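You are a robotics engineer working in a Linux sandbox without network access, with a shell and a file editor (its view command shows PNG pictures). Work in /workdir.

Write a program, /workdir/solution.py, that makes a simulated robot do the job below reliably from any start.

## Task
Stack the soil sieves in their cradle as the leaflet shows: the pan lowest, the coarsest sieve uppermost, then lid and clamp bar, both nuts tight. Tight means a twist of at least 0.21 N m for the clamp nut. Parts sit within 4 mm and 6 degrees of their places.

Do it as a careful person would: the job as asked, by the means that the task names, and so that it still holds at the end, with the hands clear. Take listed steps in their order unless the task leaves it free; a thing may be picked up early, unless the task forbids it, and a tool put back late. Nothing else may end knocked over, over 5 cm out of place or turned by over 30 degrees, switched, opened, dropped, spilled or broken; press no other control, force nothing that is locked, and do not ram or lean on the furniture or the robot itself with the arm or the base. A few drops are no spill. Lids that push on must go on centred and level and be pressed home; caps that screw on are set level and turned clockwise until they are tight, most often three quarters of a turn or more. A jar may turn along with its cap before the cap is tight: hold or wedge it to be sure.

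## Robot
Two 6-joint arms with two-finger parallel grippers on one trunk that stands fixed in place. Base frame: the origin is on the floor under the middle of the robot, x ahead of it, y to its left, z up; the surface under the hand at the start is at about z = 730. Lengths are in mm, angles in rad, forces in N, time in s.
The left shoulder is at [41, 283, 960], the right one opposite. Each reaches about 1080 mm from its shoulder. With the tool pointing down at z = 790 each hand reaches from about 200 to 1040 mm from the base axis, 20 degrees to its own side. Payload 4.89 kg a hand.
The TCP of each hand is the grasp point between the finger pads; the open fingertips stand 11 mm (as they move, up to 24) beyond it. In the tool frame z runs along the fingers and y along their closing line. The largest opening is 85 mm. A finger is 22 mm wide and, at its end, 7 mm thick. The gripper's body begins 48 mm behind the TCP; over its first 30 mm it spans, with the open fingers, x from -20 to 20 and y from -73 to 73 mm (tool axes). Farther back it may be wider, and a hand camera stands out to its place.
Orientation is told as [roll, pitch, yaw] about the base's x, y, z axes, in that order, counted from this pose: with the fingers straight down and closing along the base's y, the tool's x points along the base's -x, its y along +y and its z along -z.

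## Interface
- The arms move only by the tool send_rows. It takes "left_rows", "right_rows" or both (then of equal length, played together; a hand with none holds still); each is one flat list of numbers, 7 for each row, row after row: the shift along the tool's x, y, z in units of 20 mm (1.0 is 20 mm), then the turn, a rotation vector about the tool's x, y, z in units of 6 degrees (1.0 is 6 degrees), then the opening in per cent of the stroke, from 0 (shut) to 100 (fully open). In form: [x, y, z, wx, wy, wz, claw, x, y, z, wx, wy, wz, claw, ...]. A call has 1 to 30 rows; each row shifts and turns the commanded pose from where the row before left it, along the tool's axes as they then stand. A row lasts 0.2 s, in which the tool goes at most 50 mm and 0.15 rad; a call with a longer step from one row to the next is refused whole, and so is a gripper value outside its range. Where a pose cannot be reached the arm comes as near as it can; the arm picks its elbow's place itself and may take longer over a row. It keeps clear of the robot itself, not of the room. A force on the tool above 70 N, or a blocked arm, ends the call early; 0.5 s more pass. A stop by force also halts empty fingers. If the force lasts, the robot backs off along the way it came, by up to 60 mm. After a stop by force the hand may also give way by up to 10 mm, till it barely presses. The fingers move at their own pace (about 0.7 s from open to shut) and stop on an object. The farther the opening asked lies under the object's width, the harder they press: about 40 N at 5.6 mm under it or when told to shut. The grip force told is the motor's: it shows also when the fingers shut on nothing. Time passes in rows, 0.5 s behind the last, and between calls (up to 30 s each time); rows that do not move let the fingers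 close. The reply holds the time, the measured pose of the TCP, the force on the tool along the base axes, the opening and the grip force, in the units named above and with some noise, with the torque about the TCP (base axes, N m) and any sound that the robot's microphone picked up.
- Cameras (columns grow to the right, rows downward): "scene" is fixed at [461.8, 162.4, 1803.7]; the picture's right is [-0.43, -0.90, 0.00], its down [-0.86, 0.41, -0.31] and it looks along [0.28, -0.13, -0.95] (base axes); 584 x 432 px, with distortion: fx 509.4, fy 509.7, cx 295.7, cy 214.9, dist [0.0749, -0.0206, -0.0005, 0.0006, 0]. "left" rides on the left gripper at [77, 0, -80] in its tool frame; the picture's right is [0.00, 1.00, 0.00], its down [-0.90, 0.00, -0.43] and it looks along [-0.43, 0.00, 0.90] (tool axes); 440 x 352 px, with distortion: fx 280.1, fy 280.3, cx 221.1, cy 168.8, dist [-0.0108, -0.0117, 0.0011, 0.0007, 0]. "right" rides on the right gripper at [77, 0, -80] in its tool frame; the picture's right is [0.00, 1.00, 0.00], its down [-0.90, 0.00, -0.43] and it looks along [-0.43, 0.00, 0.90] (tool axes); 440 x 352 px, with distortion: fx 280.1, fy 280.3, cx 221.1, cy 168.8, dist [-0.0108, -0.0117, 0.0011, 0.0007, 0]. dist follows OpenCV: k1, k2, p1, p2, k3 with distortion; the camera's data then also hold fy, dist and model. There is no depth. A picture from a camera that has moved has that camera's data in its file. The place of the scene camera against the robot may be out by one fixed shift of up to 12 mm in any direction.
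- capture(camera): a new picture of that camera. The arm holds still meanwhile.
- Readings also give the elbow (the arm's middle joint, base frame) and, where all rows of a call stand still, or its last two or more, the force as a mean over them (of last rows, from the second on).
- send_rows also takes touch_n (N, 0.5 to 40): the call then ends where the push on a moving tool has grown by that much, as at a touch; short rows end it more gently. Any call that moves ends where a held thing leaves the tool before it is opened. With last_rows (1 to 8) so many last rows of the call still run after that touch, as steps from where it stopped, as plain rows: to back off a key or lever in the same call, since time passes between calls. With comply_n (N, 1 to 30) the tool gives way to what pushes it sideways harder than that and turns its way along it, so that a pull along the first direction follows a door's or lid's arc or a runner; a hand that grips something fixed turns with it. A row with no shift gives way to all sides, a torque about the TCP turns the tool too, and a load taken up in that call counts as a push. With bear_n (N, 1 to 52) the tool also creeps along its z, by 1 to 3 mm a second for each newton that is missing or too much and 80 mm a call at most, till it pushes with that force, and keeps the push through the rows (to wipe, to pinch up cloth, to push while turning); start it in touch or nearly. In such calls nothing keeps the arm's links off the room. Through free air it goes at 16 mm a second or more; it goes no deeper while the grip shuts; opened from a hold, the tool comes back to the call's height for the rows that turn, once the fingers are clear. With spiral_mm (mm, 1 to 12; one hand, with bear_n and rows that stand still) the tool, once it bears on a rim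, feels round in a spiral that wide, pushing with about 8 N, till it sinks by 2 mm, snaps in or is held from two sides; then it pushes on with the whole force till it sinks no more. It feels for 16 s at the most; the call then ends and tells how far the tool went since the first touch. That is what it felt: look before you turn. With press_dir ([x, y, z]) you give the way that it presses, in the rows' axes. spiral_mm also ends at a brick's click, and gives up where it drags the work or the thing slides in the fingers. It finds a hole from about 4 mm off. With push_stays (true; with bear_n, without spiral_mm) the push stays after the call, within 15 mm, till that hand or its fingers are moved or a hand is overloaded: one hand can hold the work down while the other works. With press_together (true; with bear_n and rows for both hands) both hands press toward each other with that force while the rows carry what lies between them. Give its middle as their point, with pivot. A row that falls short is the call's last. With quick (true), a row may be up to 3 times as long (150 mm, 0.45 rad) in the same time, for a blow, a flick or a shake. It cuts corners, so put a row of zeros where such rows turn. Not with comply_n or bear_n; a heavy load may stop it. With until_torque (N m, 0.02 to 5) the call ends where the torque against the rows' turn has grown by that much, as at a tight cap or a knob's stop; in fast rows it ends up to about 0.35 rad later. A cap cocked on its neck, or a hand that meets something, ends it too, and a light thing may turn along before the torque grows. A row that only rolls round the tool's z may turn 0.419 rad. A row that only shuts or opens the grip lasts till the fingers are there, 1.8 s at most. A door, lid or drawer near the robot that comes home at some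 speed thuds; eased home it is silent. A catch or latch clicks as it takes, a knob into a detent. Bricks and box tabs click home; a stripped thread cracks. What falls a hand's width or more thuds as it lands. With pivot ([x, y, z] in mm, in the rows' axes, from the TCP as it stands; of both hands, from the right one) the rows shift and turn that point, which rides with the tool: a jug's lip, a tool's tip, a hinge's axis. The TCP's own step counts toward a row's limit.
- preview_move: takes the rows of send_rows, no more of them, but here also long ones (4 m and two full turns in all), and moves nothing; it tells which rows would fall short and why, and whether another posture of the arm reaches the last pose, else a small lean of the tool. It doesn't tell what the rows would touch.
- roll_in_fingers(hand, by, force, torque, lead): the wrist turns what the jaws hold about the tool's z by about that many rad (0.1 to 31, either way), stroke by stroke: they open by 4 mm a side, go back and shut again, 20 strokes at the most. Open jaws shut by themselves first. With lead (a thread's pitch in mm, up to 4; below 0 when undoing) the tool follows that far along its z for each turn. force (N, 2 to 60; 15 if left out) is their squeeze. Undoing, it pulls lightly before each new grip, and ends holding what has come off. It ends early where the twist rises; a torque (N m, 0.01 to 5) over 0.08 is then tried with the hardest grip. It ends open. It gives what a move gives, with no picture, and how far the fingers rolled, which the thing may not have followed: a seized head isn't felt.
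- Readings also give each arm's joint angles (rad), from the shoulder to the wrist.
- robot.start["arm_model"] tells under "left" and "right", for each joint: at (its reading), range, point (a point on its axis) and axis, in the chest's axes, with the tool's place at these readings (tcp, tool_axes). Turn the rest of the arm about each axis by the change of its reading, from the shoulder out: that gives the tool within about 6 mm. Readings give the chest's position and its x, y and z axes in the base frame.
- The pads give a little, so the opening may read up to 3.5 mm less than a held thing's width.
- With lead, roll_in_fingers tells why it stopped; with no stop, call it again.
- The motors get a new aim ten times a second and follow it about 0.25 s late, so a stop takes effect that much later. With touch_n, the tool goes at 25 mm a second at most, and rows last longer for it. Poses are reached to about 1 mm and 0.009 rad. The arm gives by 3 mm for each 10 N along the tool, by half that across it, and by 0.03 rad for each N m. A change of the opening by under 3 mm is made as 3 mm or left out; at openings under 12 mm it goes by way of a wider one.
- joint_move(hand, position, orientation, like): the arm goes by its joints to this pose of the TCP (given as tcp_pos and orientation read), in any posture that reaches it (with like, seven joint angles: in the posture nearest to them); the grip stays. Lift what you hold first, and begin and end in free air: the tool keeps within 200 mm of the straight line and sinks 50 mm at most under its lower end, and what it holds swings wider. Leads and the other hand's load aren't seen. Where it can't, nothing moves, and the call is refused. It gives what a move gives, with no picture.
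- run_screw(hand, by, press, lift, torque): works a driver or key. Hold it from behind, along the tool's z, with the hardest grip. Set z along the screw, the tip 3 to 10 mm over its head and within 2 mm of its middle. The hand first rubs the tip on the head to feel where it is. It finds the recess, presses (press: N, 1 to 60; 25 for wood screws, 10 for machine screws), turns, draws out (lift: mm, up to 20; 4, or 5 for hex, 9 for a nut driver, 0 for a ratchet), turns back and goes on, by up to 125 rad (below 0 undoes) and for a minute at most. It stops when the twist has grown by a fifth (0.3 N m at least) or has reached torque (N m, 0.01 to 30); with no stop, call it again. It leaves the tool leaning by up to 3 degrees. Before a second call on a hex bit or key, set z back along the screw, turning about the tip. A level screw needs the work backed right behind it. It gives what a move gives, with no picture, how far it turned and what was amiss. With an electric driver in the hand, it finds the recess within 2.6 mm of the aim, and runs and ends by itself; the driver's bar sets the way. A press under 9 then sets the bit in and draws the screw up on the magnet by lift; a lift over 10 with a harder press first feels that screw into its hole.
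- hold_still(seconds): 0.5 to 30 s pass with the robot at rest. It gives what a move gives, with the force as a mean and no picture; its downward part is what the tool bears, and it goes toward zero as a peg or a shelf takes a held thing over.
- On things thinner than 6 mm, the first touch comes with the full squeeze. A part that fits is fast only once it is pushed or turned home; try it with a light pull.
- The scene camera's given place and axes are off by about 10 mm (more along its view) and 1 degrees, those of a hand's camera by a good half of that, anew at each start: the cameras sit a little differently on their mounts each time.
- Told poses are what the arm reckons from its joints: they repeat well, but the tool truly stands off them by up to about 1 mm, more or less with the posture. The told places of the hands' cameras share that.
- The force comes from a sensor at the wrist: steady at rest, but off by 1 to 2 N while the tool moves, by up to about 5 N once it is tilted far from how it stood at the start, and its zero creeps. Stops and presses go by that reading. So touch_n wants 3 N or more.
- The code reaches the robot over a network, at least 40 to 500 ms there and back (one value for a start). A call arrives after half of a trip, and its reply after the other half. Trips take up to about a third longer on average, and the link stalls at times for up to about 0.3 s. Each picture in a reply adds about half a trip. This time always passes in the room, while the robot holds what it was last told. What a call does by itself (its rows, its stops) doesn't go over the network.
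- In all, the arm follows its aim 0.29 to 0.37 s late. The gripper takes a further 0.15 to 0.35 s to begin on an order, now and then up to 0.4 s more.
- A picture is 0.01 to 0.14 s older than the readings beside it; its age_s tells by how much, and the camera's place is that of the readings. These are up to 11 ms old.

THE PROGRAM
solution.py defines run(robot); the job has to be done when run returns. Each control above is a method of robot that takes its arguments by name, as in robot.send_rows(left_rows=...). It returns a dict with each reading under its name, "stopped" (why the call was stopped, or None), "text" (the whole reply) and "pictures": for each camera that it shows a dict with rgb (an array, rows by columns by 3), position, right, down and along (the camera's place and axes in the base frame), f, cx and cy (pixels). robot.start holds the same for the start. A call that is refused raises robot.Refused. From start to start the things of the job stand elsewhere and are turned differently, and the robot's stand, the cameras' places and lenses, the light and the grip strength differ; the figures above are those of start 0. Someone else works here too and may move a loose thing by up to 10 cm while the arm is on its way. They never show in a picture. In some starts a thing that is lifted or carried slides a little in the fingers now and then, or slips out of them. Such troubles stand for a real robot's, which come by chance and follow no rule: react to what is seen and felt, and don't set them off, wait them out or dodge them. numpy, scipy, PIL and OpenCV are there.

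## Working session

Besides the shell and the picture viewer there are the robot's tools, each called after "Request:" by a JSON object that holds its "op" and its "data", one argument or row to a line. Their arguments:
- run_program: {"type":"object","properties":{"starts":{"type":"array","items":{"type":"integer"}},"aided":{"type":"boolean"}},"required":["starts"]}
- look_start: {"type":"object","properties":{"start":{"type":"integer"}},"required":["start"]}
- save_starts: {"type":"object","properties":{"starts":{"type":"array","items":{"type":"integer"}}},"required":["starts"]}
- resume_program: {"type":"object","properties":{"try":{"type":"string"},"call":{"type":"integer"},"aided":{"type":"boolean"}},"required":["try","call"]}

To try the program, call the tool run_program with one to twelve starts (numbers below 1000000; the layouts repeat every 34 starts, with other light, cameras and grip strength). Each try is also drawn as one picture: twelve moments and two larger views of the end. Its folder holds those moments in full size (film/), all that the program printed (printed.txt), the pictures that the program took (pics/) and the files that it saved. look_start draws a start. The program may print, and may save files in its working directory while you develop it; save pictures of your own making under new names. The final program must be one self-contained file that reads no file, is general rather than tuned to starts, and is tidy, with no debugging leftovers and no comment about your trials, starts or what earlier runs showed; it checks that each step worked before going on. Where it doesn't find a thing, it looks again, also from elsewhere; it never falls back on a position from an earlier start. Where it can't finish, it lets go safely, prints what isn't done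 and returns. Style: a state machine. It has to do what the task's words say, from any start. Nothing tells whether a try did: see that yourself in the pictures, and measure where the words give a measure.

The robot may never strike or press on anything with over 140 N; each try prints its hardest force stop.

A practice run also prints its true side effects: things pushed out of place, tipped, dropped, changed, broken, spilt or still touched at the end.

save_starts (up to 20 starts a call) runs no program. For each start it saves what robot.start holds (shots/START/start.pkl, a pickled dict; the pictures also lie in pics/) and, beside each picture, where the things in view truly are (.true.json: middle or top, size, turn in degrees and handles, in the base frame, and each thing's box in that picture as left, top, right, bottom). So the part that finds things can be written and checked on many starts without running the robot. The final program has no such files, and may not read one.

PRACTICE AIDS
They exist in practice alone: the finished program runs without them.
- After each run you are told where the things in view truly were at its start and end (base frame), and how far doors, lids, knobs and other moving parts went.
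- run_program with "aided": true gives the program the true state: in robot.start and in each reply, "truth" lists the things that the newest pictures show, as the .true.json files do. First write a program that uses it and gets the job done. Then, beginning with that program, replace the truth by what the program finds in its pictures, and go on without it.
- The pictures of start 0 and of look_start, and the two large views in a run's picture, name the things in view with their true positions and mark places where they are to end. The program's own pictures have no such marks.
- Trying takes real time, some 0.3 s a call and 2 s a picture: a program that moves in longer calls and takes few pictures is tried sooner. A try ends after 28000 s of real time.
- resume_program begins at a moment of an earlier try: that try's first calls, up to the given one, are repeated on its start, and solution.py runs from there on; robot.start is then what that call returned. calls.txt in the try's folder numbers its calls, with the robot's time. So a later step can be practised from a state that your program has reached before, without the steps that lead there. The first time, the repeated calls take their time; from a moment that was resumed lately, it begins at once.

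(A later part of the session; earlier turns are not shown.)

```bash
cd /workdir; cat src/10_geometry.py src/20_shapes.py src/30_vision.py
```

```text
"""Stack the soil sieves in their cradle and clamp them down.

The job is run by a state machine (class Job).  Things are found in the hand
cameras' pictures and measured by fitting their outlines; every grip and every
set-down is checked by feel and by eye before the next step begins.
Lengths are in mm, angles in rad, forces in N; poses are 4 x 4 matrices.
"""
from collections import Counter
from dataclasses import dataclass, field
from enum import Enum, auto
from functools import cached_property, lru_cache
from itertools import product

import cv2
import numpy as np
from scipy.spatial.transform import Rotation

# ---------------------------------------------------------------- geometry

UP = np.array([0.0, 0.0, 1.0])
FINGERS_DOWN = np.diag([-1.0, 1.0, -1.0])


def unit(v):
    return v / np.maximum(np.linalg.norm(v, axis=-1, keepdims=True), 1e-12)


def turn(vector):
    return Rotation.from_rotvec(vector).as_matrix()


def turn_between(a, b):
    """Rotation vector that takes the axes a to the axes b, in their common frame."""
    return Rotation.from_matrix(b[:3, :3] @ a[:3, :3].T).as_rotvec()


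def frame(position=(0, 0, 0), axes=np.eye(3)):
    pose = np.eye(4)
    pose[:3, :3] = axes
    pose[:3, 3] = position
    return pose


def inverse(pose):
    return frame(-pose[:3, :3].T @ pose[:3, 3], pose[:3, :3].T)


def apply(pose, points):
    return np.asarray(points, float) @ pose[:3, :3].T + pose[:3, 3]


def moved(pose, shift=(0, 0, 0), rotation=(0, 0, 0)):
    """The pose shifted and turned about its own origin, along the base axes."""
    return frame(pose[:3, 3] + shift, turn(rotation) @ pose[:3, :3])


def lean(axis):
    """The shortest turn that takes the vertical to this axis."""
    side = np.cross(UP, axis)
    return turn(unit(side) * np.arctan2(np.linalg.norm(side), axis[2]))


def tilt_of(pose):
    return float(np.arccos(np.clip(pose[2, 2], -1, 1)))


def yaw_of(pose):
    level = lean(pose[:3, 2]).T @ pose[:3, :3]
    return float(np.arctan2(level[1, 0], level[0, 0]))


def wrap(angle, period=2 * np.pi):
    return (angle + period / 2) % period - period / 2


def compass(angle):
    return np.stack([np.cos(angle), np.sin(angle), np.zeros_like(angle, float)], -1)


def apart(a, b):
    """Level distance between two poses."""
    return float(np.linalg.norm(a[:2, 3] - b[:2, 3]))


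def tool_pose(position, yaw, axis=UP):
    """Tool pose with the fingers pointing against the axis."""
    return frame(position, lean(axis) @ turn(UP * yaw) @ FINGERS_DOWN)


def backed(pose, distance):
    """The tool pose drawn back along the fingers."""
    return pose @ frame(UP * -distance)


def tool_yaw(pose):
    return yaw_of(pose @ frame(axes=FINGERS_DOWN))


# ------------------------------------------------------------------ shapes

# What a surface looks like, and which of two neighbouring surfaces is the lighter one.
PIT, DARK, DIM, SHADE, PALE, PAINT, MESH, SCREEN, NOTHING = range(9)
LIGHTER = np.sign(np.subtract.outer(*[np.minimum(np.arange(9), SHADE)] * 2))
LIGHTER[PALE, SHADE], LIGHTER[SHADE, PALE] = 1, -1


@dataclass
class Prism:
    """An upright solid: round (radius) or oblong (half), with round holes (x, y, r)."""
    stuff: int
    low: float
    high: float
    radius: float = 0.0
    half: tuple = ()
    at: tuple = (0.0, 0.0)
    holes: tuple = ()

    def entry(self, eye, rays):
        """How far each ray goes till it enters the solid."""
        def slab(k, a, b):
            step = np.where(np.abs(rays[:, k]) < 1e-9, 1e-9, rays[:, k])
            first, second = (a - eye[k]) / step, (b - eye[k]) / step
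            return np.minimum(first, second), np.maximum(first, second)

        def disc(x, y, radius):
            offset = eye[:2] - (x, y)
            a = np.maximum(rays[:, 0] ** 2 + rays[:, 1] ** 2, 1e-12)
            b = rays[:, :2] @ offset
            square = b * b - a * (offset @ offset - radius ** 2)
            root = np.sqrt(np.maximum(square, 0))
            return np.where(square > 0, (-b - root) / a, np.inf), (-b + root) / a

        spans = [slab(2, self.low, self.high)]
        if self.half:
            spans += [slab(k, self.at[k] - self.half[k], self.at[k] + self.half[k]) for k in (0, 1)]
        else:
            spans.append(disc(*self.at, self.radius))
        near = np.maximum(np.max([s[0] for s in spans], axis=0), 0)
        far = np.min([s[1] for s in spans], axis=0)
        for hole in self.holes:
            enter, leave = disc(*hole)
            near = np.where((near > enter) & (near < leave), leave, near)
        return np.where(near < far, near, np.inf)

    def distance(self, points):
        """Distance of points from the solid, holes not counted; below zero inside."""
        level = points[:, :2] - self.at
        if self.half:
            outside = np.abs(level) - self.half
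        else:
            outside = np.linalg.norm(level, axis=1, keepdims=True) - self.radius
        height = np.maximum(self.low - points[:, 2], points[:, 2] - self.high)
        outside = np.column_stack([outside, height])
        return np.linalg.norm(np.maximum(outside, 0), axis=1) + np.minimum(outside.max(axis=1), 0)


class Shape:
    """Solids, and sample points on the edges that a picture may show of them."""

    def __init__(self, solids, circles=(), lines=(), walls=(), face=0.0, size=0.0):
        self.solids, self.height = solids, max(solid.high for solid in solids)
        self.face, self.size, self.round = face, size, not lines
        self.walls = walls
        points, tangents = [], []
        for x, y, radius, z in circles:
            angles = np.linspace(0, 2 * np.pi, int(20 + 1.6 * radius), endpoint=False)
            points.append((x, y, z) + radius * compass(angles))
            tangents.append(compass(angles + np.pi / 2))
        for a, b in lines:
            a, b = np.array(a, float), np.array(b, float)
            count = int(3 + np.linalg.norm(b - a) / 5)
            points.append(a + np.linspace(0.06, 0.94, count)[:, None] * (b - a))
            tangents.append(np.tile(unit(b - a), (count, 1)))
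        self.points = np.vstack(points or [np.empty((0, 3))])
        self.tangents = np.vstack(tangents or [np.empty((0, 3))])

    @cached_property
    def skin(self):
        """Points all over the solids' rims and walls, for keeping clear of them."""
        points = []
        for solid in self.solids:
            if solid.half:
                x, y = (np.linspace(-h, h, int(2 + h / 4)) for h in solid.half)
                rim = np.array([(a, b, 0) for a in x for b in y if a in (x[0], x[-1]) or b in (y[0], y[-1])])
            else:
                rim = solid.radius * compass(np.linspace(0, 2 * np.pi, int(4 + 0.8 * solid.radius), endpoint=False))
            heights = np.linspace(solid.high, solid.low, int(1.7 + (solid.high - solid.low) / 12))
            points += [rim + (*solid.at, z) for z in heights]
        return np.vstack(points)

    def edges(self, eye):
        """Edge points and their tangents, with the round walls' outlines as seen from the eye."""
        points, tangents = [self.points], [self.tangents]
        for x, y, radius, low, high in self.walls:
            offset = eye[:2] - (x, y)
            spread = np.arccos(min(radius / max(np.linalg.norm(offset), 1e-9), 1))
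            heights = np.linspace(low, high, int(2 + (high - low) / 6))
            for side in (-spread, spread):
                foot = (x, y, 0) + radius * compass(np.arctan2(offset[1], offset[0]) + side)
                points.append(foot + heights[:, None] * UP)
                tangents.append(np.tile(UP, (len(heights), 1)))
        return np.vstack(points), np.vstack(tangents)


@dataclass(eq=False)
class Body:
    """A shape at a pose; match is the share of its edges that the last pictures bore out."""
    shape: Shape
    pose: np.ndarray
    name: str = ""
    match: float = 0.0

    def at(self, pose):
        return Body(self.shape, pose, self.name, self.match)

    @property
    def skin(self):
        return apply(self.pose, self.shape.skin)

    @property
    def face(self):
        """The middle of its top face."""
        return apply(self.pose, UP * self.shape.face)

    @property
    def middle(self):
        return apply(self.pose, UP * self.shape.height / 2)

    def turned_over(self):
        """The same thing in the same place, described with its other side as its top."""
        pose = self.pose @ frame(UP * self.shape.height, turn((np.pi, 0, 0)))
        return Body(TWINS[self.shape], pose, self.name, self.match)

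    def distance(self, points):
        local = apply(inverse(self.pose), points)
        return np.min([solid.distance(local) for solid in self.shape.solids], axis=0)


def first_hit(bodies, eye, rays):
    """Distance and stuff of what each ray meets first."""
    depth = np.full(len(rays), np.inf)
    stuff = np.full(len(rays), NOTHING)
    for body in bodies:
        local_eye, local_rays = apply(inverse(body.pose), eye), rays @ body.pose[:3, :3]
        for solid in body.shape.solids:
            entry = solid.entry(local_eye, local_rays)
            stuff[entry < depth] = solid.stuff
            depth = np.minimum(depth, entry)
    return depth, stuff


def oblong(half_x, half_y, z):
    corners = [(sx * half_x, sy * half_y, z) for sx, sy in ((1, 1), (-1, 1), (-1, -1), (1, -1))]
    return list(zip(corners, corners[1:] + corners[:1]))


@lru_cache(maxsize=None)
def fingers_shape(opening):
    """The fingers and their links in the tool frame, a little oversize."""
    tip = finger_reach(opening)
    solids = []
    for side in (-1, 1):
        solids.append(Prism(SCREEN, tip - 40, tip + 1, half=(12.5, 5.5), at=(0, side * (opening / 2 + 4))))
        solids.append(Prism(SCREEN, tip - 40, tip - 8, half=(11, 5), at=(0, side * (opening / 2 + 11))))
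        solids.append(Prism(SCREEN, tip - 80, tip - 32, half=(21, 22), at=(0, side * (opening / 2 + 13))))
    return Shape(solids)


def finger_reach(opening):
    """How far the fingertips stand beyond the TCP; they swing on links of 57 mm."""
    return float(np.sqrt(57.2 ** 2 - (opening / 2 - 5) ** 2) - 32.2)


PALM = Shape([Prism(SCREEN, -80, -48, half=(21, 74)), Prism(SCREEN, -200, -58, 45),
              Prism(SCREEN, -112, -60, half=(33, 22), at=(70, 0)),
              Prism(SCREEN, -125, -74, half=(17, 20), at=(-47, 0))])

POST_X, POST_RADIUS, POST_TOP, PLATE_TOP = 66.0, 4.0, 195.0, 12.0
POSTS = ((-POST_X, 0.0), (POST_X, 0.0))
SKIRT, PITCH = 6.0, 22.0
BAR_HOLES = ((-POST_X, 0, 5.0), (0, 0, 10.6), (POST_X, 0, 5.0))

CRADLE = Shape(
    [Prism(PALE, 2, PLATE_TOP, half=(85, 55)), Prism(DARK, PLATE_TOP, 17.7, 45.9, holes=((0, 0, 41),))]
    + [Prism(PALE, PLATE_TOP, POST_TOP, POST_RADIUS, at=at) for at in POSTS],
    circles=[(0, 0, 45.9, 17.7), (0, 0, 45.9, PLATE_TOP), (0, 0, 40.4, 17.7), (0, 0, 41.7, PLATE_TOP)]
    + [(*at, 2.9, POST_TOP) for at in POSTS],
    lines=oblong(84.1, 53.8, PLATE_TOP),
    walls=[(*at, 3.85, 20, 190) for at in POSTS], face=15, size=100)
PAN = Shape(
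    [Prism(SHADE, 0, 21.9, 40, holes=((0, 0, 37),)), Prism(PALE, 21.9, 22, 40, holes=((0, 0, 37),)),
     Prism(PALE, 0, 3.5, 38)],
    circles=[(0, 0, 40, 21.9), (0, 0, 40, 0), (0, 0, 37.1, 21.1), (0, 0, 37.1, 3.5)],
    walls=[(0, 0, 40, 2, 20)], face=22, size=40)
SIEVE = Shape(
    [Prism(PAINT, SKIRT, 28, 39.8, holes=((0, 0, 37),)), Prism(PAINT, 2, 7, 36.5, holes=((0, 0, 33.7),)),
     Prism(PAINT, SKIRT, 7, 38, holes=((0, 0, 33.7),)), Prism(MESH, 2, 2.4, 34), Prism(PAINT, 0, 2, 34.7)],
    circles=[(0, 0, 39.8, 27.9), (0, 0, 39.8, SKIRT), (0, 0, 37, 27), (0, 0, 33.7, 2.4), (0, 0, 34.7, 0)],
    walls=[(0, 0, 39.9, 8, 26)], face=28, size=40)
LID = Shape(
    [Prism(PALE, SKIRT, 11, 39.7), Prism(PALE, 0, SKIRT, 35), Prism(PALE, 11, 27, 9), Prism(PALE, 27, 29, 7)],
    circles=[(0, 0, 39.7, 10.9), (0, 0, 39.7, SKIRT), (0, 0, 9, 11), (0, 0, 9, 27), (0, 0, 7, 29)],
    walls=[(0, 0, 9, 13, 26)], face=11, size=40)
BAR = Shape(
    [Prism(PALE, 0, 12, half=(82, 17), holes=BAR_HOLES)],
    circles=[(*hole, 12) for hole in BAR_HOLES],
    lines=oblong(82.1, 17.1, 12) + oblong(82, 17, 0), face=12, size=82)
NUT = Shape(
    [Prism(DARK, 5.8, 15.9, 15), Prism(DIM, 15.9, 16, 15), Prism(PIT, 16, 16.1, 4.6), Prism(DARK, 0, 5.8, 9)],
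    circles=[(0, 0, 14.7, 15.9), (0, 0, 15.1, 5.8), (0, 0, 4.6, 15.4), (0, 0, 9, 0)],
    walls=[(0, 0, 15.1, 8, 14), (0, 0, 9, 1, 5)], face=16, size=15)

# The round parts as they look when they have fallen on their heads.
UPTURNED = {
    PAN: Shape([Prism(SHADE, 0, 21.9, 40), Prism(PALE, 21.9, 22, 40)],
               circles=[(0, 0, 40, 21.9), (0, 0, 40, 0)], walls=[(0, 0, 40, 2, 20)], face=22, size=40),
    SIEVE: Shape([Prism(PAINT, 0, 22, 39.8), Prism(PAINT, 22, 26, 36.5), Prism(MESH, 26, 28, 34.5)],
                 circles=[(0, 0, 39.8, 22), (0, 0, 39.8, 0), (0, 0, 34.5, 28), (0, 0, 34.5, 26)],
                 walls=[(0, 0, 39.9, 2, 20)], face=25, size=40),
    LID: Shape([Prism(PALE, 18, 23, 39.7), Prism(PALE, 23, 29, 35), Prism(PALE, 0, 18, 9)],
               circles=[(0, 0, 39.7, 18), (0, 0, 39.7, 23), (0, 0, 35, 29)], face=26, size=40),
    NUT: Shape([Prism(DARK, 0, 10.1, 15), Prism(DIM, 10.1, 10.2, 15), Prism(DARK, 10.2, 15.9, 9),
                Prism(DIM, 15.9, 16, 9), Prism(PIT, 16, 16.1, 4.6)],
               circles=[(0, 0, 15, 10.1), (0, 0, 14.7, 0), (0, 0, 9, 15.9), (0, 0, 9, 10.3), (0, 0, 4.6, 15.6)],
               walls=[(0, 0, 15.1, 2, 8), (0, 0, 9, 11, 15)], face=13, size=15)}
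UPRIGHT = {upturned: shape for shape, upturned in UPTURNED.items()}
TWINS = {**UPTURNED, **UPRIGHT}


def shape_of(name):
    return {"cradle": CRADLE, "pan": PAN, "lid": LID, "bar": BAR, "nut": NUT}.get(name, SIEVE)


# --------------------------------------------------------------- pictures

CHROMA = np.array([[0.707, -0.707, 0.0], [0.408, 0.408, -0.816]])
HUES = {"yellow sieve": 75, "blue sieve": -112, "red sieve": 33,
        "green sieve": 154, "orange sieve": 50, "purple sieve": -65}
MOUNT_ERROR = (5, 5, 5, 0.012, 0.012, 0.012)
SWAY_ERROR = (0.15, 0.15, 0.15, 0.0004, 0.0004, 0.0004)


@dataclass
class Camera:
    """What is learnt about a hand camera: the error of its mount and its colour cast."""
    mount: np.ndarray = field(default_factory=frame)
    cast: np.ndarray = field(default_factory=lambda: np.ones(3))


class View:
    """A hand camera's picture."""

    def __init__(self, picture, camera, tool, opening):
        axes = np.column_stack([picture[k] for k in ("right", "down", "along")])
        self.told = frame(picture["position"], Rotation.from_matrix(axes).as_matrix())
        self.camera, self.opening = camera, opening
        self.sway = np.eye(4)
        self.screens = [Body(fingers_shape(opening), tool)]
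        self.focal = np.array([picture["f"], picture.get("fy", picture["f"])], float)
        self.middle = np.array([picture["cx"], picture["cy"]], float)
        self.dist = np.array(picture.get("dist", np.zeros(5)), float)
        rgb = np.asarray(picture["rgb"], np.float32)
        self.size = np.array(rgb.shape[1::-1])
        self.rgb = cv2.GaussianBlur(rgb * (120 / max(np.percentile(rgb, 70), 20)), (0, 0), 0.6)

    @property
    def pose(self):
        return self.told @ self.sway @ self.camera.mount

    @property
    def eye(self):
        return self.pose[:3, 3]

    def project(self, points):
        local = apply(inverse(self.pose), points)
        depth = np.maximum(local[..., 2], 1e-3)
        x, y = np.clip(local[..., 0] / depth, -1.5, 1.5), np.clip(local[..., 1] / depth, -1.5, 1.5)
        k1, k2, p1, p2, k3 = self.dist
        r2 = x * x + y * y
        radial = 1 + r2 * (k1 + r2 * (k2 + r2 * k3))
        u = x * radial + 2 * p1 * x * y + p2 * (r2 + 2 * x * x)
        v = y * radial + p1 * (r2 + 2 * y * y) + 2 * p2 * x * y
        return np.stack([u, v], -1) * self.focal + self.middle

    def shows(self, pixels, margin=4):
        return np.all((pixels > margin) & (pixels < self.size - 1 - margin), axis=-1)

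    def sample(self, pixels, image=None):
        """Colours at a two-dimensional array of pixels."""
        pixels = pixels.astype(np.float32)
        return cv2.remap(self.rgb if image is None else image, pixels[..., 0], pixels[..., 1],
                         cv2.INTER_LINEAR, borderMode=cv2.BORDER_REPLICATE)


class Outline:
    """The edges of a body that a view should show, and the picture's edges near them."""

    STEP = 0.5      # offsets count in grains: a pixel's width on the body,
    FINEST = 0.62   # but no less than this

    def __init__(self, view, body, others, reach):
        eye = view.eye
        points, tangents = body.shape.edges(apply(inverse(body.pose), eye))
        world = apply(body.pose, points)
        tangents = tangents @ body.pose[:3, :3].T
        distance = np.linalg.norm(world - eye, axis=1)
        rays = (world - eye) / distance[:, None]
        across = unit(np.cross(tangents, rays))
        grain = np.maximum(distance / view.focal[0], self.FINEST)[:, None]
        pixels = view.project(world)
        along = view.project(world + tangents * grain) - pixels
        normals = unit(along[:, ::-1] * (1, -1))
        normals *= np.sum((view.project(world + across * grain) - pixels) * normals, axis=1, keepdims=True)
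        along = unit(along) * np.linalg.norm(normals, axis=1, keepdims=True)

        casts = unit(np.vstack([world + k * across * 1.3 * grain for k in (-1, 0, 1)]) - eye)
        depth, stuff = (a.reshape(3, -1) for a in first_hit([body], eye, casts))
        cover, behind = (a.reshape(3, -1) for a in first_hit([*others, *view.screens], eye, casts))
        stuff = np.where(cover < depth, np.where(np.isin(behind, (SHADE, PALE)), NOTHING, behind), stuff)
        seen = view.shows(pixels) & (depth[1] > distance - 2.5) & np.all(cover > distance - 1, axis=0)
        seen &= np.all(stuff != SCREEN, axis=0) & (np.abs(np.sum(tangents * rays, axis=1)) < 0.97)
        seen &= (stuff[0] != stuff[2]) | (stuff[0] == PALE)
        grazing = np.abs(depth[[0, 2]] - distance).min(axis=0) > 6 * grain[:, 0]
        seen &= ~grazing | (np.arange(len(seen)) >= len(body.shape.points))

        self.view, self.count = view, int(seen.sum())
        self.points, self.across, self.pixels = points[seen], across[seen], pixels[seen]
        self.normals, self.scale = normals[seen], 1 / grain[seen, 0]
        self.offsets = np.arange(-reach, reach + 0.01, self.STEP)
        self.strength = np.zeros((self.count, len(self.offsets)))
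        if self.count:
            self.strength = self.contrast(along[seen], stuff[0, seen], stuff[2, seen], HUES.get(body.name))

    def contrast(self, along, before, after, hue):
        """Edge strength across each edge point, counting only steps of the right kind."""
        steps = np.arange(-2, len(self.offsets) + 2) * self.STEP + self.offsets[0]
        line = self.pixels[:, None] + steps[None, :, None] * self.normals[:, None]
        colours = sum(self.view.sample(line + k * along[:, None]) for k in (-1.2, 0, 1.2)) / 3
        change = (colours[:, 4:] + colours[:, 3:-1] - colours[:, 1:-3] - colours[:, :-4]) / 2
        level = colours.mean(axis=(1, 2))[:, None] + 30
        strength = np.linalg.norm(change, axis=2) / level
        strength[LIGHTER[after, before][:, None] * change.sum(axis=2) < 0] = 0
        if hue is None:
            return strength
        richer = ((after == PAINT).astype(int) - (before == PAINT))[:, None]
        cast = self.view.camera.cast
        gain = richer * (change * cast.mean() / cast @ (compass(np.radians(hue))[:2] @ CHROMA)) / level
        return np.where(richer == 0, strength, np.maximum(2 * gain, 0))

    def matches(self, spread):
        """For each point the offset of the likeliest edge, and how plain that edge is."""
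        left, mid, right = self.strength[:, :-2], self.strength[:, 1:-1], self.strength[:, 2:]
        liking = np.sqrt(mid) * (mid >= left) * (mid > right)
        liking = liking * np.exp(-0.5 * (self.offsets[1:-1] / spread) ** 2)
        rows, best = np.arange(self.count), liking.argmax(axis=1)
        a, b, c = left[rows, best], mid[rows, best], right[rows, best]
        fine = np.clip(0.5 * (a - c) / np.minimum(a - 2 * b + c, -1e-9), -0.5, 0.5)
        plain = np.clip((b - 0.025) / 0.09, 0, 1) * (liking[rows, best] > 0)
        return self.offsets[1:-1][best] + fine * self.STEP, plain

    def agreement(self):
        offsets, plain = self.matches(1.5)
        return float(np.sum(plain * np.exp(-0.5 * (offsets / 0.9) ** 2)))


def rate(body, views, others=()):
    """The share of the body's visible edges that the pictures bear out."""
    outlines = [Outline(view, body, others, 3) for view in views]
    return sum(o.agreement() for o in outlines) / max(sum(o.count for o in outlines), 30 * len(views))


def evidence(body, views, others=()):
    """How much the pictures speak for the body: its edges that are there, against those that are not."""
    outlines = [Outline(view, body, others, 3) for view in views]
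    return sum(outline.agreement() - 0.35 * outline.count for outline in outlines)


def fit(body, views, freedom, others=(), reaches=(6, 4, 3, 2, 2), calibrate=False, axes=np.eye(3)):
    """The body moved so that its edges lie on those in the pictures.

    freedom holds the expected errors of its place (3) and turn (3) along the given axes.  With
    calibrate, the camera's mount is fitted too, and so is a slight sway of each view.
    """
    start, pose = body.pose, body.pose
    spreads = np.array(freedom, float)
    if calibrate:
        spreads = np.r_[spreads, MOUNT_ERROR, np.tile(SWAY_ERROR, len(views))]
    for reach in reaches:
        rows, misses, weights = [], [], []
        for k, view in enumerate(views):
            outline = Outline(view, body.at(pose), others, reach + 1)
            offsets, plain = outline.matches(reach * 0.7)
            world, across = apply(pose, outline.points), outline.across
            row = np.zeros((outline.count, len(spreads)))
            row[:, :6] = np.hstack([across @ axes, np.cross(world - pose[:3, 3], across) @ axes])
            if calibrate:
                own = view.pose[:3, :3]
                row[:, 6:12] = -np.hstack([across @ own, np.cross(world - view.eye, across) @ own])
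                row[:, 12 + 6 * k:18 + 6 * k] = row[:, 6:12]
            rows.append(row * outline.scale[:, None])
            misses.append(offsets)
            weights.append(plain)
        rows, misses, weights = np.vstack(rows), np.concatenate(misses), np.concatenate(weights)
        drift = [(pose - start)[:3, 3] @ axes, turn_between(start, pose) @ axes]
        if calibrate:
            for error in [views[0].camera.mount] + [view.sway for view in views]:
                drift += [error[:3, 3], turn_between(np.eye(4), error)]
        step = np.zeros(len(spreads))
        for width in np.geomspace(reach * 0.7, 0.5, 5):
            trust = weights / (1 + ((misses - rows @ step) / width) ** 2) ** 2
            step = np.linalg.solve(rows.T @ (rows * trust[:, None]) + np.diag(spreads ** -2),
                                   rows.T @ (misses * trust) - np.concatenate(drift) / spreads ** 2)
        pose = moved(pose, axes @ step[:3], axes @ step[3:6])
        if calibrate:
            changes = [frame(s[:3], turn(s[3:])) for s in step[6:].reshape(-1, 6)]
            views[0].camera.mount = views[0].camera.mount @ changes[0]
            for view, change in zip(views, changes[1:]):
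                view.sway = view.sway @ change
    body = body.at(pose)
    body.match = rate(body, views, others)
    return body
```

```bash
cd /workdir; cat src/40_finding.py src/50_arm.py
```

```text
# ----------------------------------------------------------------- finding

TABLE = 730.0
WORKTOP = ((520.0, 1090.0), (-720.0, 720.0))
TABLE_TINT = np.array([1.07, 1.005, 0.92])
LEAST_MATCH, LEAST_HELD_MATCH = 0.45, 0.33


def level_grid(xs, ys, height):
    return np.stack(np.meshgrid(xs, ys, [height], indexing="ij"), -1)[:, :, 0]


def colour_cast(views, table):
    """A camera's cast, from the bare table: the warmer of the light surfaces that it sees."""
    grid = level_grid(np.arange(640, 1000, 8.0), np.arange(-560, 560, 8.0), table)
    colours = np.vstack([view.sample(view.project(grid))[view.shows(view.project(grid))] for view in views])
    colours = colours[(colours.mean(axis=1) > 70) & (colours.max(axis=1) < 250)]
    warmth = colours[:, 0] / (colours[:, 2] + 1)
    low, high = np.percentile(warmth, [55, 85])
    return np.median(colours[(warmth >= low) & (warmth <= high)], axis=0) / TABLE_TINT


def tone(body, views, stuff, others=()):
    """Lightness (the table's is 1), saturation and hue in degrees of the body's surfaces of that stuff."""
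    steps = np.linspace(-1, 1, 41) * body.shape.size
    points = apply(body.pose, level_grid(steps, steps, 0.7 * body.shape.face).reshape(-1, 3))
    colours = [np.ones((1, 3))]
    for view in views:
        rays, pixels = unit(points - view.eye), view.project(points)
        depth, met = first_hit([body], view.eye, rays)
        free = (first_hit([*others, *view.screens], view.eye, rays)[0] > depth) & view.shows(pixels)
        colours.append(view.sample(pixels[None])[0][free & np.isin(met, stuff)] / view.camera.cast)
    colour = np.median(np.vstack(colours), axis=0)
    a, b = CHROMA @ colour / colour.mean()
    return colour.mean(), np.hypot(a, b), np.degrees(np.arctan2(b, a))


def name_of(body, views, others=()):
    """The name of the thing that has this shape and these colours; None if there is none."""
    shape = UPRIGHT.get(body.shape, body.shape)
    stuff = {SIEVE: [PAINT], NUT: [DARK, DIM], PAN: [SHADE]}.get(shape, [PALE])
    light, saturation, hue = tone(body, views, stuff, others)
    if shape is SIEVE:
        name = min(HUES, key=lambda name: abs(wrap(HUES[name] - hue, 360)))
        return name if saturation > 0.25 and abs(wrap(HUES[name] - hue, 360)) < 30 else None
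    if shape is NUT:
        return "nut" if light < 0.55 and saturation < 0.2 else None
    name = {CRADLE: "cradle", PAN: "pan", LID: "lid", BAR: "bar"}[shape]
    return name if light > 0.3 and saturation < 0.2 else None


class Plan:
    """A view redrawn as from straight above, as a field of edge directions."""

    CELL = 2.0

    def __init__(self, view, height, area=WORKTOP):
        self.view, self.height = view, height
        grid = level_grid(*(np.arange(*span, self.CELL) for span in area), height)
        pixels = view.project(grid)
        inside = view.shows(pixels, 2) & (np.linalg.norm(grid - view.eye, axis=2) < 1.6 * (view.eye[2] - height))
        window = np.ix_(inside.any(axis=1) | ~inside.any(), inside.any(axis=0) | ~inside.any())
        self.grid = grid[window]
        picture = cv2.GaussianBlur(view.sample(pixels[window]), (0, 0), 0.5)
        gx, gy = (g / (picture.mean(axis=2, keepdims=True) + 30) for g in np.gradient(picture, axis=(0, 1)))
        edges = np.stack([np.sum(gx * gx - gy * gy, axis=2), np.sum(2 * gx * gy, axis=2)]) * inside[window]
        self.edges = (edges / (np.hypot(*edges) + 0.04 ** 2)).astype(np.float32)

    def spot(self, shape, foot, count=5, least=0.2):
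        """Upright poses, standing at about this height, where the shape's top face fits the edges best."""
        eye = self.view.eye
        scale = (eye[2] - self.height) / (eye[2] - foot - shape.face)
        top = np.abs(shape.points[:, 2] - shape.face) < 3.1
        half = int(shape.size * scale / self.CELL) + 8
        yaws = np.arange(1 if shape.round else 30) * np.pi / 30
        answers = []
        for yaw in yaws:
            cells = np.round(shape.points[top] @ turn(UP * yaw).T * scale / self.CELL).astype(int) + half
            along = 2 * (np.arctan2(shape.tangents[top, 1], shape.tangents[top, 0]) + yaw)
            answer = 0
            for edges, part in zip(self.edges, (-np.cos(along), -np.sin(along))):
                kernel = np.zeros((2 * half + 1, 2 * half + 1), np.float32)
                np.add.at(kernel, (cells[:, 0], cells[:, 1]), part / len(part))
                answer = answer + cv2.filter2D(edges, -1, cv2.GaussianBlur(kernel, (0, 0), 0.8),
                                               borderType=cv2.BORDER_CONSTANT)
            answers.append(answer)
        best = np.max(answers, axis=0)
        peaks = np.argwhere((best >= cv2.dilate(best, np.ones((13, 13)))) & (best > least))
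        peaks = sorted(map(tuple, peaks), key=lambda cell: -best[cell])[:count]
        return [frame(eye + (self.grid[cell] - eye) / scale - UP * shape.face,
                      turn(UP * yaws[np.argmax([answer[cell] for answer in answers])])) for cell in peaks]


def sightings(views, foot, shapes, area, others=()):
    """Named bodies of these shapes that single views suggest, the likeliest first."""
    found = []
    for view in views:
        plan = Plan(view, foot + 18, area)
        for shape in shapes:
            slant = 1e-3 if shape is CRADLE else 0.15
            for pose in plan.spot(shape, foot):
                body = fit(Body(shape, pose), [view], (8, 8, 3, slant, slant, 0.05), others, (5, 3, 2))
                body.name = name_of(body, [view], others)
                found += [body] if body.name else []
    return sorted(found, key=lambda body: -body.match)


def around(place, reach):
    return [(c - reach, c + reach) for c in place[:2]]


def overlap(a, b):
    """Whether two bodies claim the same place."""
    hulls = [cv2.convexHull(body.skin[:, :2].astype(np.float32)) for body in (a, b)]
    common = cv2.intersectConvexConvex(*hulls)[0]
    return common > 0.3 * min(map(cv2.contourArea, hulls))


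def identify(views, foot, names, known, area=WORKTOP):
    """Those of the named parts that the views show standing at about this height."""
    wanted, found = Counter(names), []
    seen = sightings(views, foot, {shape_of(name) for name in names}, area, known)
    for rank in ([SIEVE], [BAR, PAN, LID], [NUT]):
        candidates = []
        for body in seen:
            if body.shape in rank and wanted[body.name] and not any(overlap(body, b) for b in known + found):
                if not any(b.name == body.name and apart(b.pose, body.pose) < 20 for b in candidates):
                    candidates.append(body)
        trials = []
        for body in candidates[:14]:
            showing = [view for view in views if view.shows(view.project(body.face), 12)]
            if showing:
                body = measure(body, showing, known + found, 6)
                lies = abs(body.skin[:, 2].min() - foot) < 14
                if body.match > LEAST_MATCH and lies and name_of(body, showing, known + found) == body.name:
                    trials.append((body.match - 0.1 * (len(showing) == 1), body))
        for _, body in sorted(trials, key=lambda trial: -trial[0]):
            if wanted[body.name] and not any(overlap(body, b) for b in known + found):
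                wanted[body.name] -= 1
                found.append(body)
    return found


def calibrate(cradle, views):
    """Fit the cradle and the mount of the camera that took these views; return the cradle."""
    camera, trials = views[0].camera, []
    before = camera.mount
    for shift in [np.zeros(3), *(12 * np.eye(3)), *(-12 * np.eye(3))]:
        camera.mount = moved(before, shift)
        for view in views:
            view.sway = np.eye(4)
        body = fit(cradle, views, (10, 10, 6, 1e-3, 1e-3, 0.05), reaches=(16, 12, 9, 6, 4, 3, 2, 2), calibrate=True)
        trials.append((body, camera.mount))
        if min(rate(body, [view]) for view in views) > 0.72:
            break
    body, camera.mount = max(trials, key=lambda trial: trial[0].match)
    height = TABLE if abs(body.pose[2, 3] - TABLE) < 4 else body.pose[2, 3]
    level = frame((*body.pose[:2, 3], height), turn(UP * yaw_of(body.pose)))
    return fit(body.at(level), views, (5, 5, 0.01, 1e-5, 1e-5, 0.05), calibrate=True)


def measure(body, views, others=(), reach=12):
    """The body fitted to the views, from whichever of several slants fits best."""
    shape = body.shape
    if shape is CRADLE:
        return fit(body, views, (8, 8, 1e-3, 1e-5, 1e-5, 0.05), others, (reach, 8, 6, 4, 3, 2, 2))
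    freedom = (8, 8, 8, 0.2, 0.2, 0.1)
    middle = frame(UP * 0.75 * shape.face)
    slants = [np.zeros(3), *(compass(np.arange(6) * np.pi / 3) * (0.6 if shape in (NUT, UPTURNED[LID]) else 0.22))]
    if shape is BAR:
        slants = [body.pose[:3, :2] @ tip for tip in product((0, -0.35, 0.35, -1.57, 1.57), (0, -0.1, 0.1))]
    trials = [fit(body.at(moved(body.pose @ middle, rotation=slant) @ inverse(middle)), views, freedom, others,
                  (reach, 0.7 * reach, 5, 3, 2)) for slant in slants]
    best = max(trials, key=lambda trial: trial.match)
    trials = [fit(best.at(best.pose @ frame(UP * rise)), views, freedom, others, (3, 2, 2)) for rise in (0, -2.5, 2.5)]
    return max(trials, key=lambda trial: trial.match)


def reckon(part, views, others=()):
    """The part measured whichever way up it lies: as it is taken to, the other way up, or on its rim."""
    trials = [measure(part, views, others)]
    if part.shape in TWINS:
        upright = UPRIGHT.get(part.shape, part.shape)

        def posed(shape, slant):
            return Body(shape, frame(trials[0].middle, turn(slant)) @ frame(UP * -shape.height / 2), part.name)

        standing = [fit(posed(upright, np.pi / 2 * compass(yaw)), views, (8, 8, 12, 0.3, 0.3, 0.3), others, (12, 8, 5, 3))
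                    for yaw in np.arange(8) * np.pi / 4]
        starts = [max(standing, key=lambda body: evidence(body, views, others)), posed(TWINS[part.shape], np.zeros(3))]
        starts += [posed(part.shape, np.zeros(3))] * (tilt_of(trials[0].pose) > 0.7)
        trials += [measure(start, views, others) for start in starts]
    best = max(trials, key=lambda body: evidence(body, views, others) * (1.15 if body is trials[0] else 1))
    return best.turned_over() if best.shape in TWINS and tilt_of(best.pose) > 1.75 else best


def find_fallen(views, name, known, levels):
    """The named part, however it lies in one of these areas, each with its height; None if it is not seen."""
    shape, found = shape_of(name), []
    for foot, area in levels:
        seeds = []
        for body in sightings(views, foot, {shape, TWINS.get(shape, shape)}, area, known):
            if body.name == name and all(apart(body.pose, seed.pose) > 20 for seed in seeds):
                seeds.append(body)
        for body in seeds[:6]:
            showing = [view for view in views if view.shows(view.project(body.face), 12)]
            if showing:
                body = reckon(body, showing, known)
                leans = min(other.distance(body.skin).min() for other in known) < 4
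                rests = -14 < body.skin[:, 2].min() - foot < (40 if leans else 14)
                apart_from_known = all(np.linalg.norm(body.middle - other.middle) > 8
                                       for other in known if other.shape is not CRADLE)
                if rests and apart_from_known and body.match > LEAST_MATCH and name_of(body, showing, known) == name:
                    found.append(body.at(body.pose))
    return max(found, key=lambda body: evidence(body, views, known), default=None)


def measure_held(part, view, tool, others):
    """The part fitted as it sits in the fingers.

    Most likely it has only sagged between the pads; but it may have slid anywhere over them, and swung.
    """
    level = unit(np.cross(UP, tool[:3, 1]))
    axes = np.column_stack([level, tool[:3, 1], np.cross(level, tool[:3, 1])])
    pinch = tool @ frame(UP * (finger_reach(view.opening) - 6))
    slides = [pinch @ frame((x, 0, z), turn((0, swing, 0))) @ inverse(pinch)
              for swing in (0, -0.15, 0.15, -0.35, 0.35) for x, z in ((0, 0), (0, 5), (0, -5), (6, 0), (-6, 0))]
    sags = [frame(-depth * UP) for depth in (0, 3, 6)]
    slid, sagged = (max((fit(part.at(change @ part.pose), [view], freedom, others, (7, 5, 3, 2, 2), axes=axes)
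                         for change in changes), key=lambda body: body.match)
                    for changes, freedom in ((slides, (3, 0.4, 3, 0.003, 0.08, 0.01)),
                                             (sags, (0.12, 0.3, 3, 0.003, 0.004, 0.01))))
    return slid if slid.match > sagged.match + 0.06 else sagged


class Ground:
    """Where the views show bare table, as against boards, things and the floor beyond its edges."""

    CELL = 4.0

    def __init__(self, views, table, cradle):
        grid = level_grid(*(np.arange(*span, self.CELL) for span in WORKTOP), table)
        bare = (cradle.distance(grid.reshape(-1, 3) + 6 * UP) < 8).reshape(grid.shape[:2])
        for view in views:
            pixels = view.project(grid)
            colours = cv2.blur(view.sample(pixels), (2, 2)) / view.camera.cast
            light = colours.mean(axis=2) + 1e-3
            tint = np.linalg.norm(colours / light[..., None] - TABLE_TINT, axis=2)
            bare |= view.shows(pixels) & (light > 0.5) & (tint < 0.065)
        bare = cv2.morphologyEx(bare.astype(np.uint8), cv2.MORPH_CLOSE, np.ones((5, 5)))
        self.width = self.CELL * cv2.distanceTransform(np.pad(bare, 1), cv2.DIST_L2, 3)

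    def room(self, points):
        """How far the bare table reaches round each point."""
        cells = np.round((points[:, :2] - np.array(WORKTOP)[:, 0]) / self.CELL).astype(int) + 1
        return self.width[tuple(np.clip(cells, 0, np.array(self.width.shape) - 1).T)]


# -------------------------------------------------------------------- arms

STROKE = 85.0
WRIST_RADIUS = 55.0
MOST_TWIST = np.radians(160)
LOW_WAY = 56.0


class Arm:
    """One arm: its readings, its reach, and moves between poses in the base frame."""

    def __init__(self, robot, side):
        self.robot, self.side = robot, side
        self.outward = 1 if side == "left" else -1
        self.camera = Camera()
        self.read(robot.start)
        self.claw = min(100 * self.opening / STROKE, 100.0)
        self.aim = self.pose
        self.eye = apply(inverse(self.pose), robot.start["pictures"][side]["position"])
        self.measure(robot.start)

    def measure(self, start):
        """Take the lengths of the links from the arm's model."""
        model = start["arm_model"][self.side]
        chest = frame(start["chest position"], np.array(start["chest axes"]).T)
        base, _, _, elbow, wrist, bend, flange = apply(chest, model["point"])
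        hinge, along = np.array(model["axis"][1]), np.array(model["tool_axes"][2])
        centre = flange + along * ((bend - flange) @ along)
        upper = elbow - base
        self.base = base
        self.hand_length = float(np.linalg.norm(centre - apply(chest, model["tcp"])))
        self.offset = float((centre - base) @ hinge)
        self.link = float((centre - wrist) @ unit(np.cross(along, hinge)))
        self.full_stretch = float(np.linalg.norm(upper - hinge * (upper @ hinge)) + np.linalg.norm(wrist - elbow))

    def read(self, reply):
        position, angles, self.force, self.moment, self.opening = (
            np.array(reply[f"{self.side}_{name}"], float)[()]
            for name in ("tcp_pos", "orientation", "ft_force", "moment", "grip_width"))
        self.pose = frame(position, Rotation.from_euler("xyz", angles).as_matrix() @ FINGERS_DOWN)
        self.reply = reply

    # What the arm can reach.

    def heading(self, pose):
        """Compass direction in which the arm stretches to this pose."""
        centre = pose[:3, 3] - pose[:3, 2] * self.hand_length - self.base
        return float(np.arctan2(centre[1], centre[0]) - np.arcsin(self.offset / max(np.hypot(*centre[:2]), 200)))

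    def wrist(self, pose):
        """The three joints of the wrist at this pose, from the hand toward the elbow."""
        hinge = compass(np.array(self.heading(pose) + np.pi / 2))
        first = pose[:3, 3] - pose[:3, 2] * self.hand_length
        second = first - self.link * unit(np.cross(pose[:3, 2], hinge))
        return np.array([first, second, second - hinge * self.offset])

    def limb(self, pose):
        """Points along the wrist and the forearm at this pose."""
        joints = self.wrist(pose)
        back = self.base - joints[2]
        rise = np.arccos(min(np.linalg.norm(back) / self.full_stretch, 1))
        forearm = turn(unit(np.cross(back, UP)) * rise) @ unit(back)
        return np.vstack([joints, (joints[1:] + joints[:-1]) / 2, joints[2] + np.outer((60, 120, 180, 240), forearm)])

    def slack(self, pose):
        """How much farther than this pose the arm could stretch."""
        return self.full_stretch - float(np.linalg.norm(self.wrist(pose)[2] - self.base))

    def twist(self, pose):
        """The wrist's turn at this pose, zero with the camera toward the shoulder."""
        return wrap(tool_yaw(pose) - self.heading(pose))

    def reaches(self, pose, spare=6.0):
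        return self.slack(pose) > spare and abs(self.twist(pose)) < MOST_TWIST

    def drawn_in(self, pose, spare=15.0):
        """The pose, brought toward the shoulder if it is too far out."""
        while self.slack(pose) < spare:
            pose = moved(pose, -5 * compass(np.array(self.heading(pose))))
        return pose

    def viewpoint(self, target, bearing, slant, distance):
        """Tool pose from which the camera, looking along the bearing, sees the target past the fingers."""
        ahead = compass(np.array(bearing))
        tilt = slant - np.radians(15)
        pose = tool_pose(np.zeros(3), bearing, UP * np.cos(tilt) - ahead * np.sin(tilt))
        eye = target + distance * (UP * np.cos(slant) - ahead * np.sin(slant))
        return moved(pose, eye - apply(pose, self.eye))

    def path(self, start, goal, pace, turn_pace=0.13):
        """Poses on the straight way to the goal; the wrist never turns through its stop."""
        yaws = [self.heading(p) + self.twist(p) for p in (start, goal)]
        swing = np.hypot(np.linalg.norm(goal[:3, 2] - start[:3, 2]), yaws[1] - yaws[0])
        count = int(np.ceil(max(np.linalg.norm(goal[:3, 3] - start[:3, 3]) / pace, swing / turn_pace, 1e-3)))
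        return [tool_pose(start[:3, 3] * (1 - s) + goal[:3, 3] * s, yaws[0] * (1 - s) + yaws[1] * s,
                          -unit(start[:3, 2] * (1 - s) + goal[:3, 2] * s))
                for s in np.arange(1, count + 1) / count]

    def through(self, goals, pace, turn_pace=0.13):
        poses = [goals[0]]
        for goal in goals[1:]:
            poses += self.path(poses[-1], goal, pace, turn_pace)
        return poses

    # Moving.  Rows count from the commanded pose, which is kept track of as the aim.

    def play(self, poses, **options):
        """Send the rows that lead through the poses.  True where the call ran to its end."""
        poses, rows = [self.aim, *poses], []
        for before, after in zip(poses, poses[1:]):
            step = inverse(before) @ after
            rows += [*step[:3, 3] / 20, *turn_between(np.eye(4), step) / np.radians(6), self.claw]
        self.read(self.robot.send_rows(**{f"{self.side}_rows": [float(v) for v in rows]}, **options))
        stopped = bool(self.reply["stopped"])
        self.aim = min(self.through(poses, 0.25, 0.002), key=self.miss) if stopped else poses[-1]
        push = np.linalg.norm(self.force)
        astray = self.miss(self.aim) > 6 + 0.4 * push
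        if astray or "is now the measured one" in self.reply["text"]:
            self.aim = self.pose
        elif push < 4 and np.linalg.norm(poses[-1][:3, 3] - poses[0][:3, 3]) > 30:
            self.aim = moved(self.aim, 0.3 * (self.pose - self.aim)[:3, 3], 0.3 * turn_between(self.aim, self.pose))
        return not (stopped or astray)

    def miss(self, pose):
        """How far the tool stands from the pose, its turn included."""
        return np.linalg.norm((self.pose - pose)[:3, 3]) + 40 * np.linalg.norm((self.pose - pose)[:3, :3])

    def go(self, *goals, pace=45.0, **options):
        """Move through the goals in straight lines.  True where the last one was reached."""
        poses = self.through([self.aim, *goals], pace)
        return all(self.play(poses[k:k + 30], **options) for k in range(1, len(poses), 30))

    def settle(self, goal):
        """Take out what the last move has left between the tool and the goal."""
        for _ in range(2):
            shift, rotation = (goal - self.pose)[:3, 3], turn_between(self.pose, goal)
            if np.linalg.norm(shift @ goal[:3, :2]) > 0.6 or np.linalg.norm(rotation) > 0.008:
                self.go(moved(self.aim, shift, rotation))

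    def grip(self, opening):
        self.claw = float(np.clip(100 * opening / STROKE, 0, 100))
        self.play([self.aim])
        return self.opening

    def feel_in(self, grip, width):
        """Bring the open fingers from before a thing to the grip, and shut them; True if they hold that width."""
        if not self.go(backed(grip, 24), pace=10):
            return False
        self.settle(backed(grip, 24))
        if not self.go(backed(self.aim, -24), pace=4, touch_n=4):
            if apply(inverse(self.pose), grip[:3, 3])[2] > 8:
                return False
            self.go(backed(self.aim, 1.5), pace=2)
        return -4 < self.grip(0) - width < 3.5

    def rest(self, seconds=0.5):
        self.read(self.robot.hold_still(seconds=seconds))

    def look(self):
        picture = self.robot.capture(camera=self.side)["pictures"][self.side]
        return View(picture, self.camera, self.pose, self.opening)


class Room:
    """What an arm has to keep clear of: the table and the things on it."""

    def __init__(self, arm, table, bodies, opening, load=None):
        self.arm, self.table = arm, table
        self.points = np.vstack([body.skin for body in bodies] + [np.zeros((1, 3))])
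        self.tall = self.points[self.points[:, 2] > self.points[:, 2].max() - 100]
        self.solids = [Body(PALM, np.eye(4)), Body(fingers_shape(opening), np.eye(4))]
        self.solids += [load] if load else []
        self.skin = np.vstack([body.skin for body in self.solids])

    def gap(self, pose, above=0.0):
        """The least distance of the hand, its load and the wrist from all that stands above this height."""
        gap = np.linalg.norm(self.tall[:, None] - self.arm.limb(pose), axis=2).min() - WRIST_RADIUS
        local = apply(inverse(pose), self.points[self.points[:, 2] >= above])
        local = local[(np.linalg.norm(local[:, :2], axis=1) < 150) & (local[:, 2] < 100)]
        return min([gap] + [body.distance(local).min() for body in self.solids if len(local)])

    def height(self, pose):
        """How high above the table the lowest point of the hand and its load is."""
        return float(apply(pose, self.skin)[:, 2].min() - self.table)

    def raised(self, pose, height):
        return self.arm.drawn_in(moved(pose, UP * max(height - self.height(pose), 0)))

    def route(self, goal):
        """Waypoints to the goal: the lowest way that passes well clear of all things; None if no way is clear."""
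        arm, ways = self.arm, []
        least = min(0.0, self.gap(arm.aim) - 2)
        wanted = max(min(18.0, self.gap(arm.aim) - 2, self.gap(goal) - 2), least)
        for height in (LOW_WAY, 75, 130, POST_TOP + 22, POST_TOP + 60):
            way = [self.raised(arm.aim, height), self.raised(goal, height), goal]
            gap = min(self.gap(pose) for pose in arm.through([arm.aim, *way], 25, 0.25))
            if gap >= wanted:
                return way
            ways.append((gap, way))
        gap, way = max(ways, key=lambda entry: entry[0])
        return way if gap >= least else None
```

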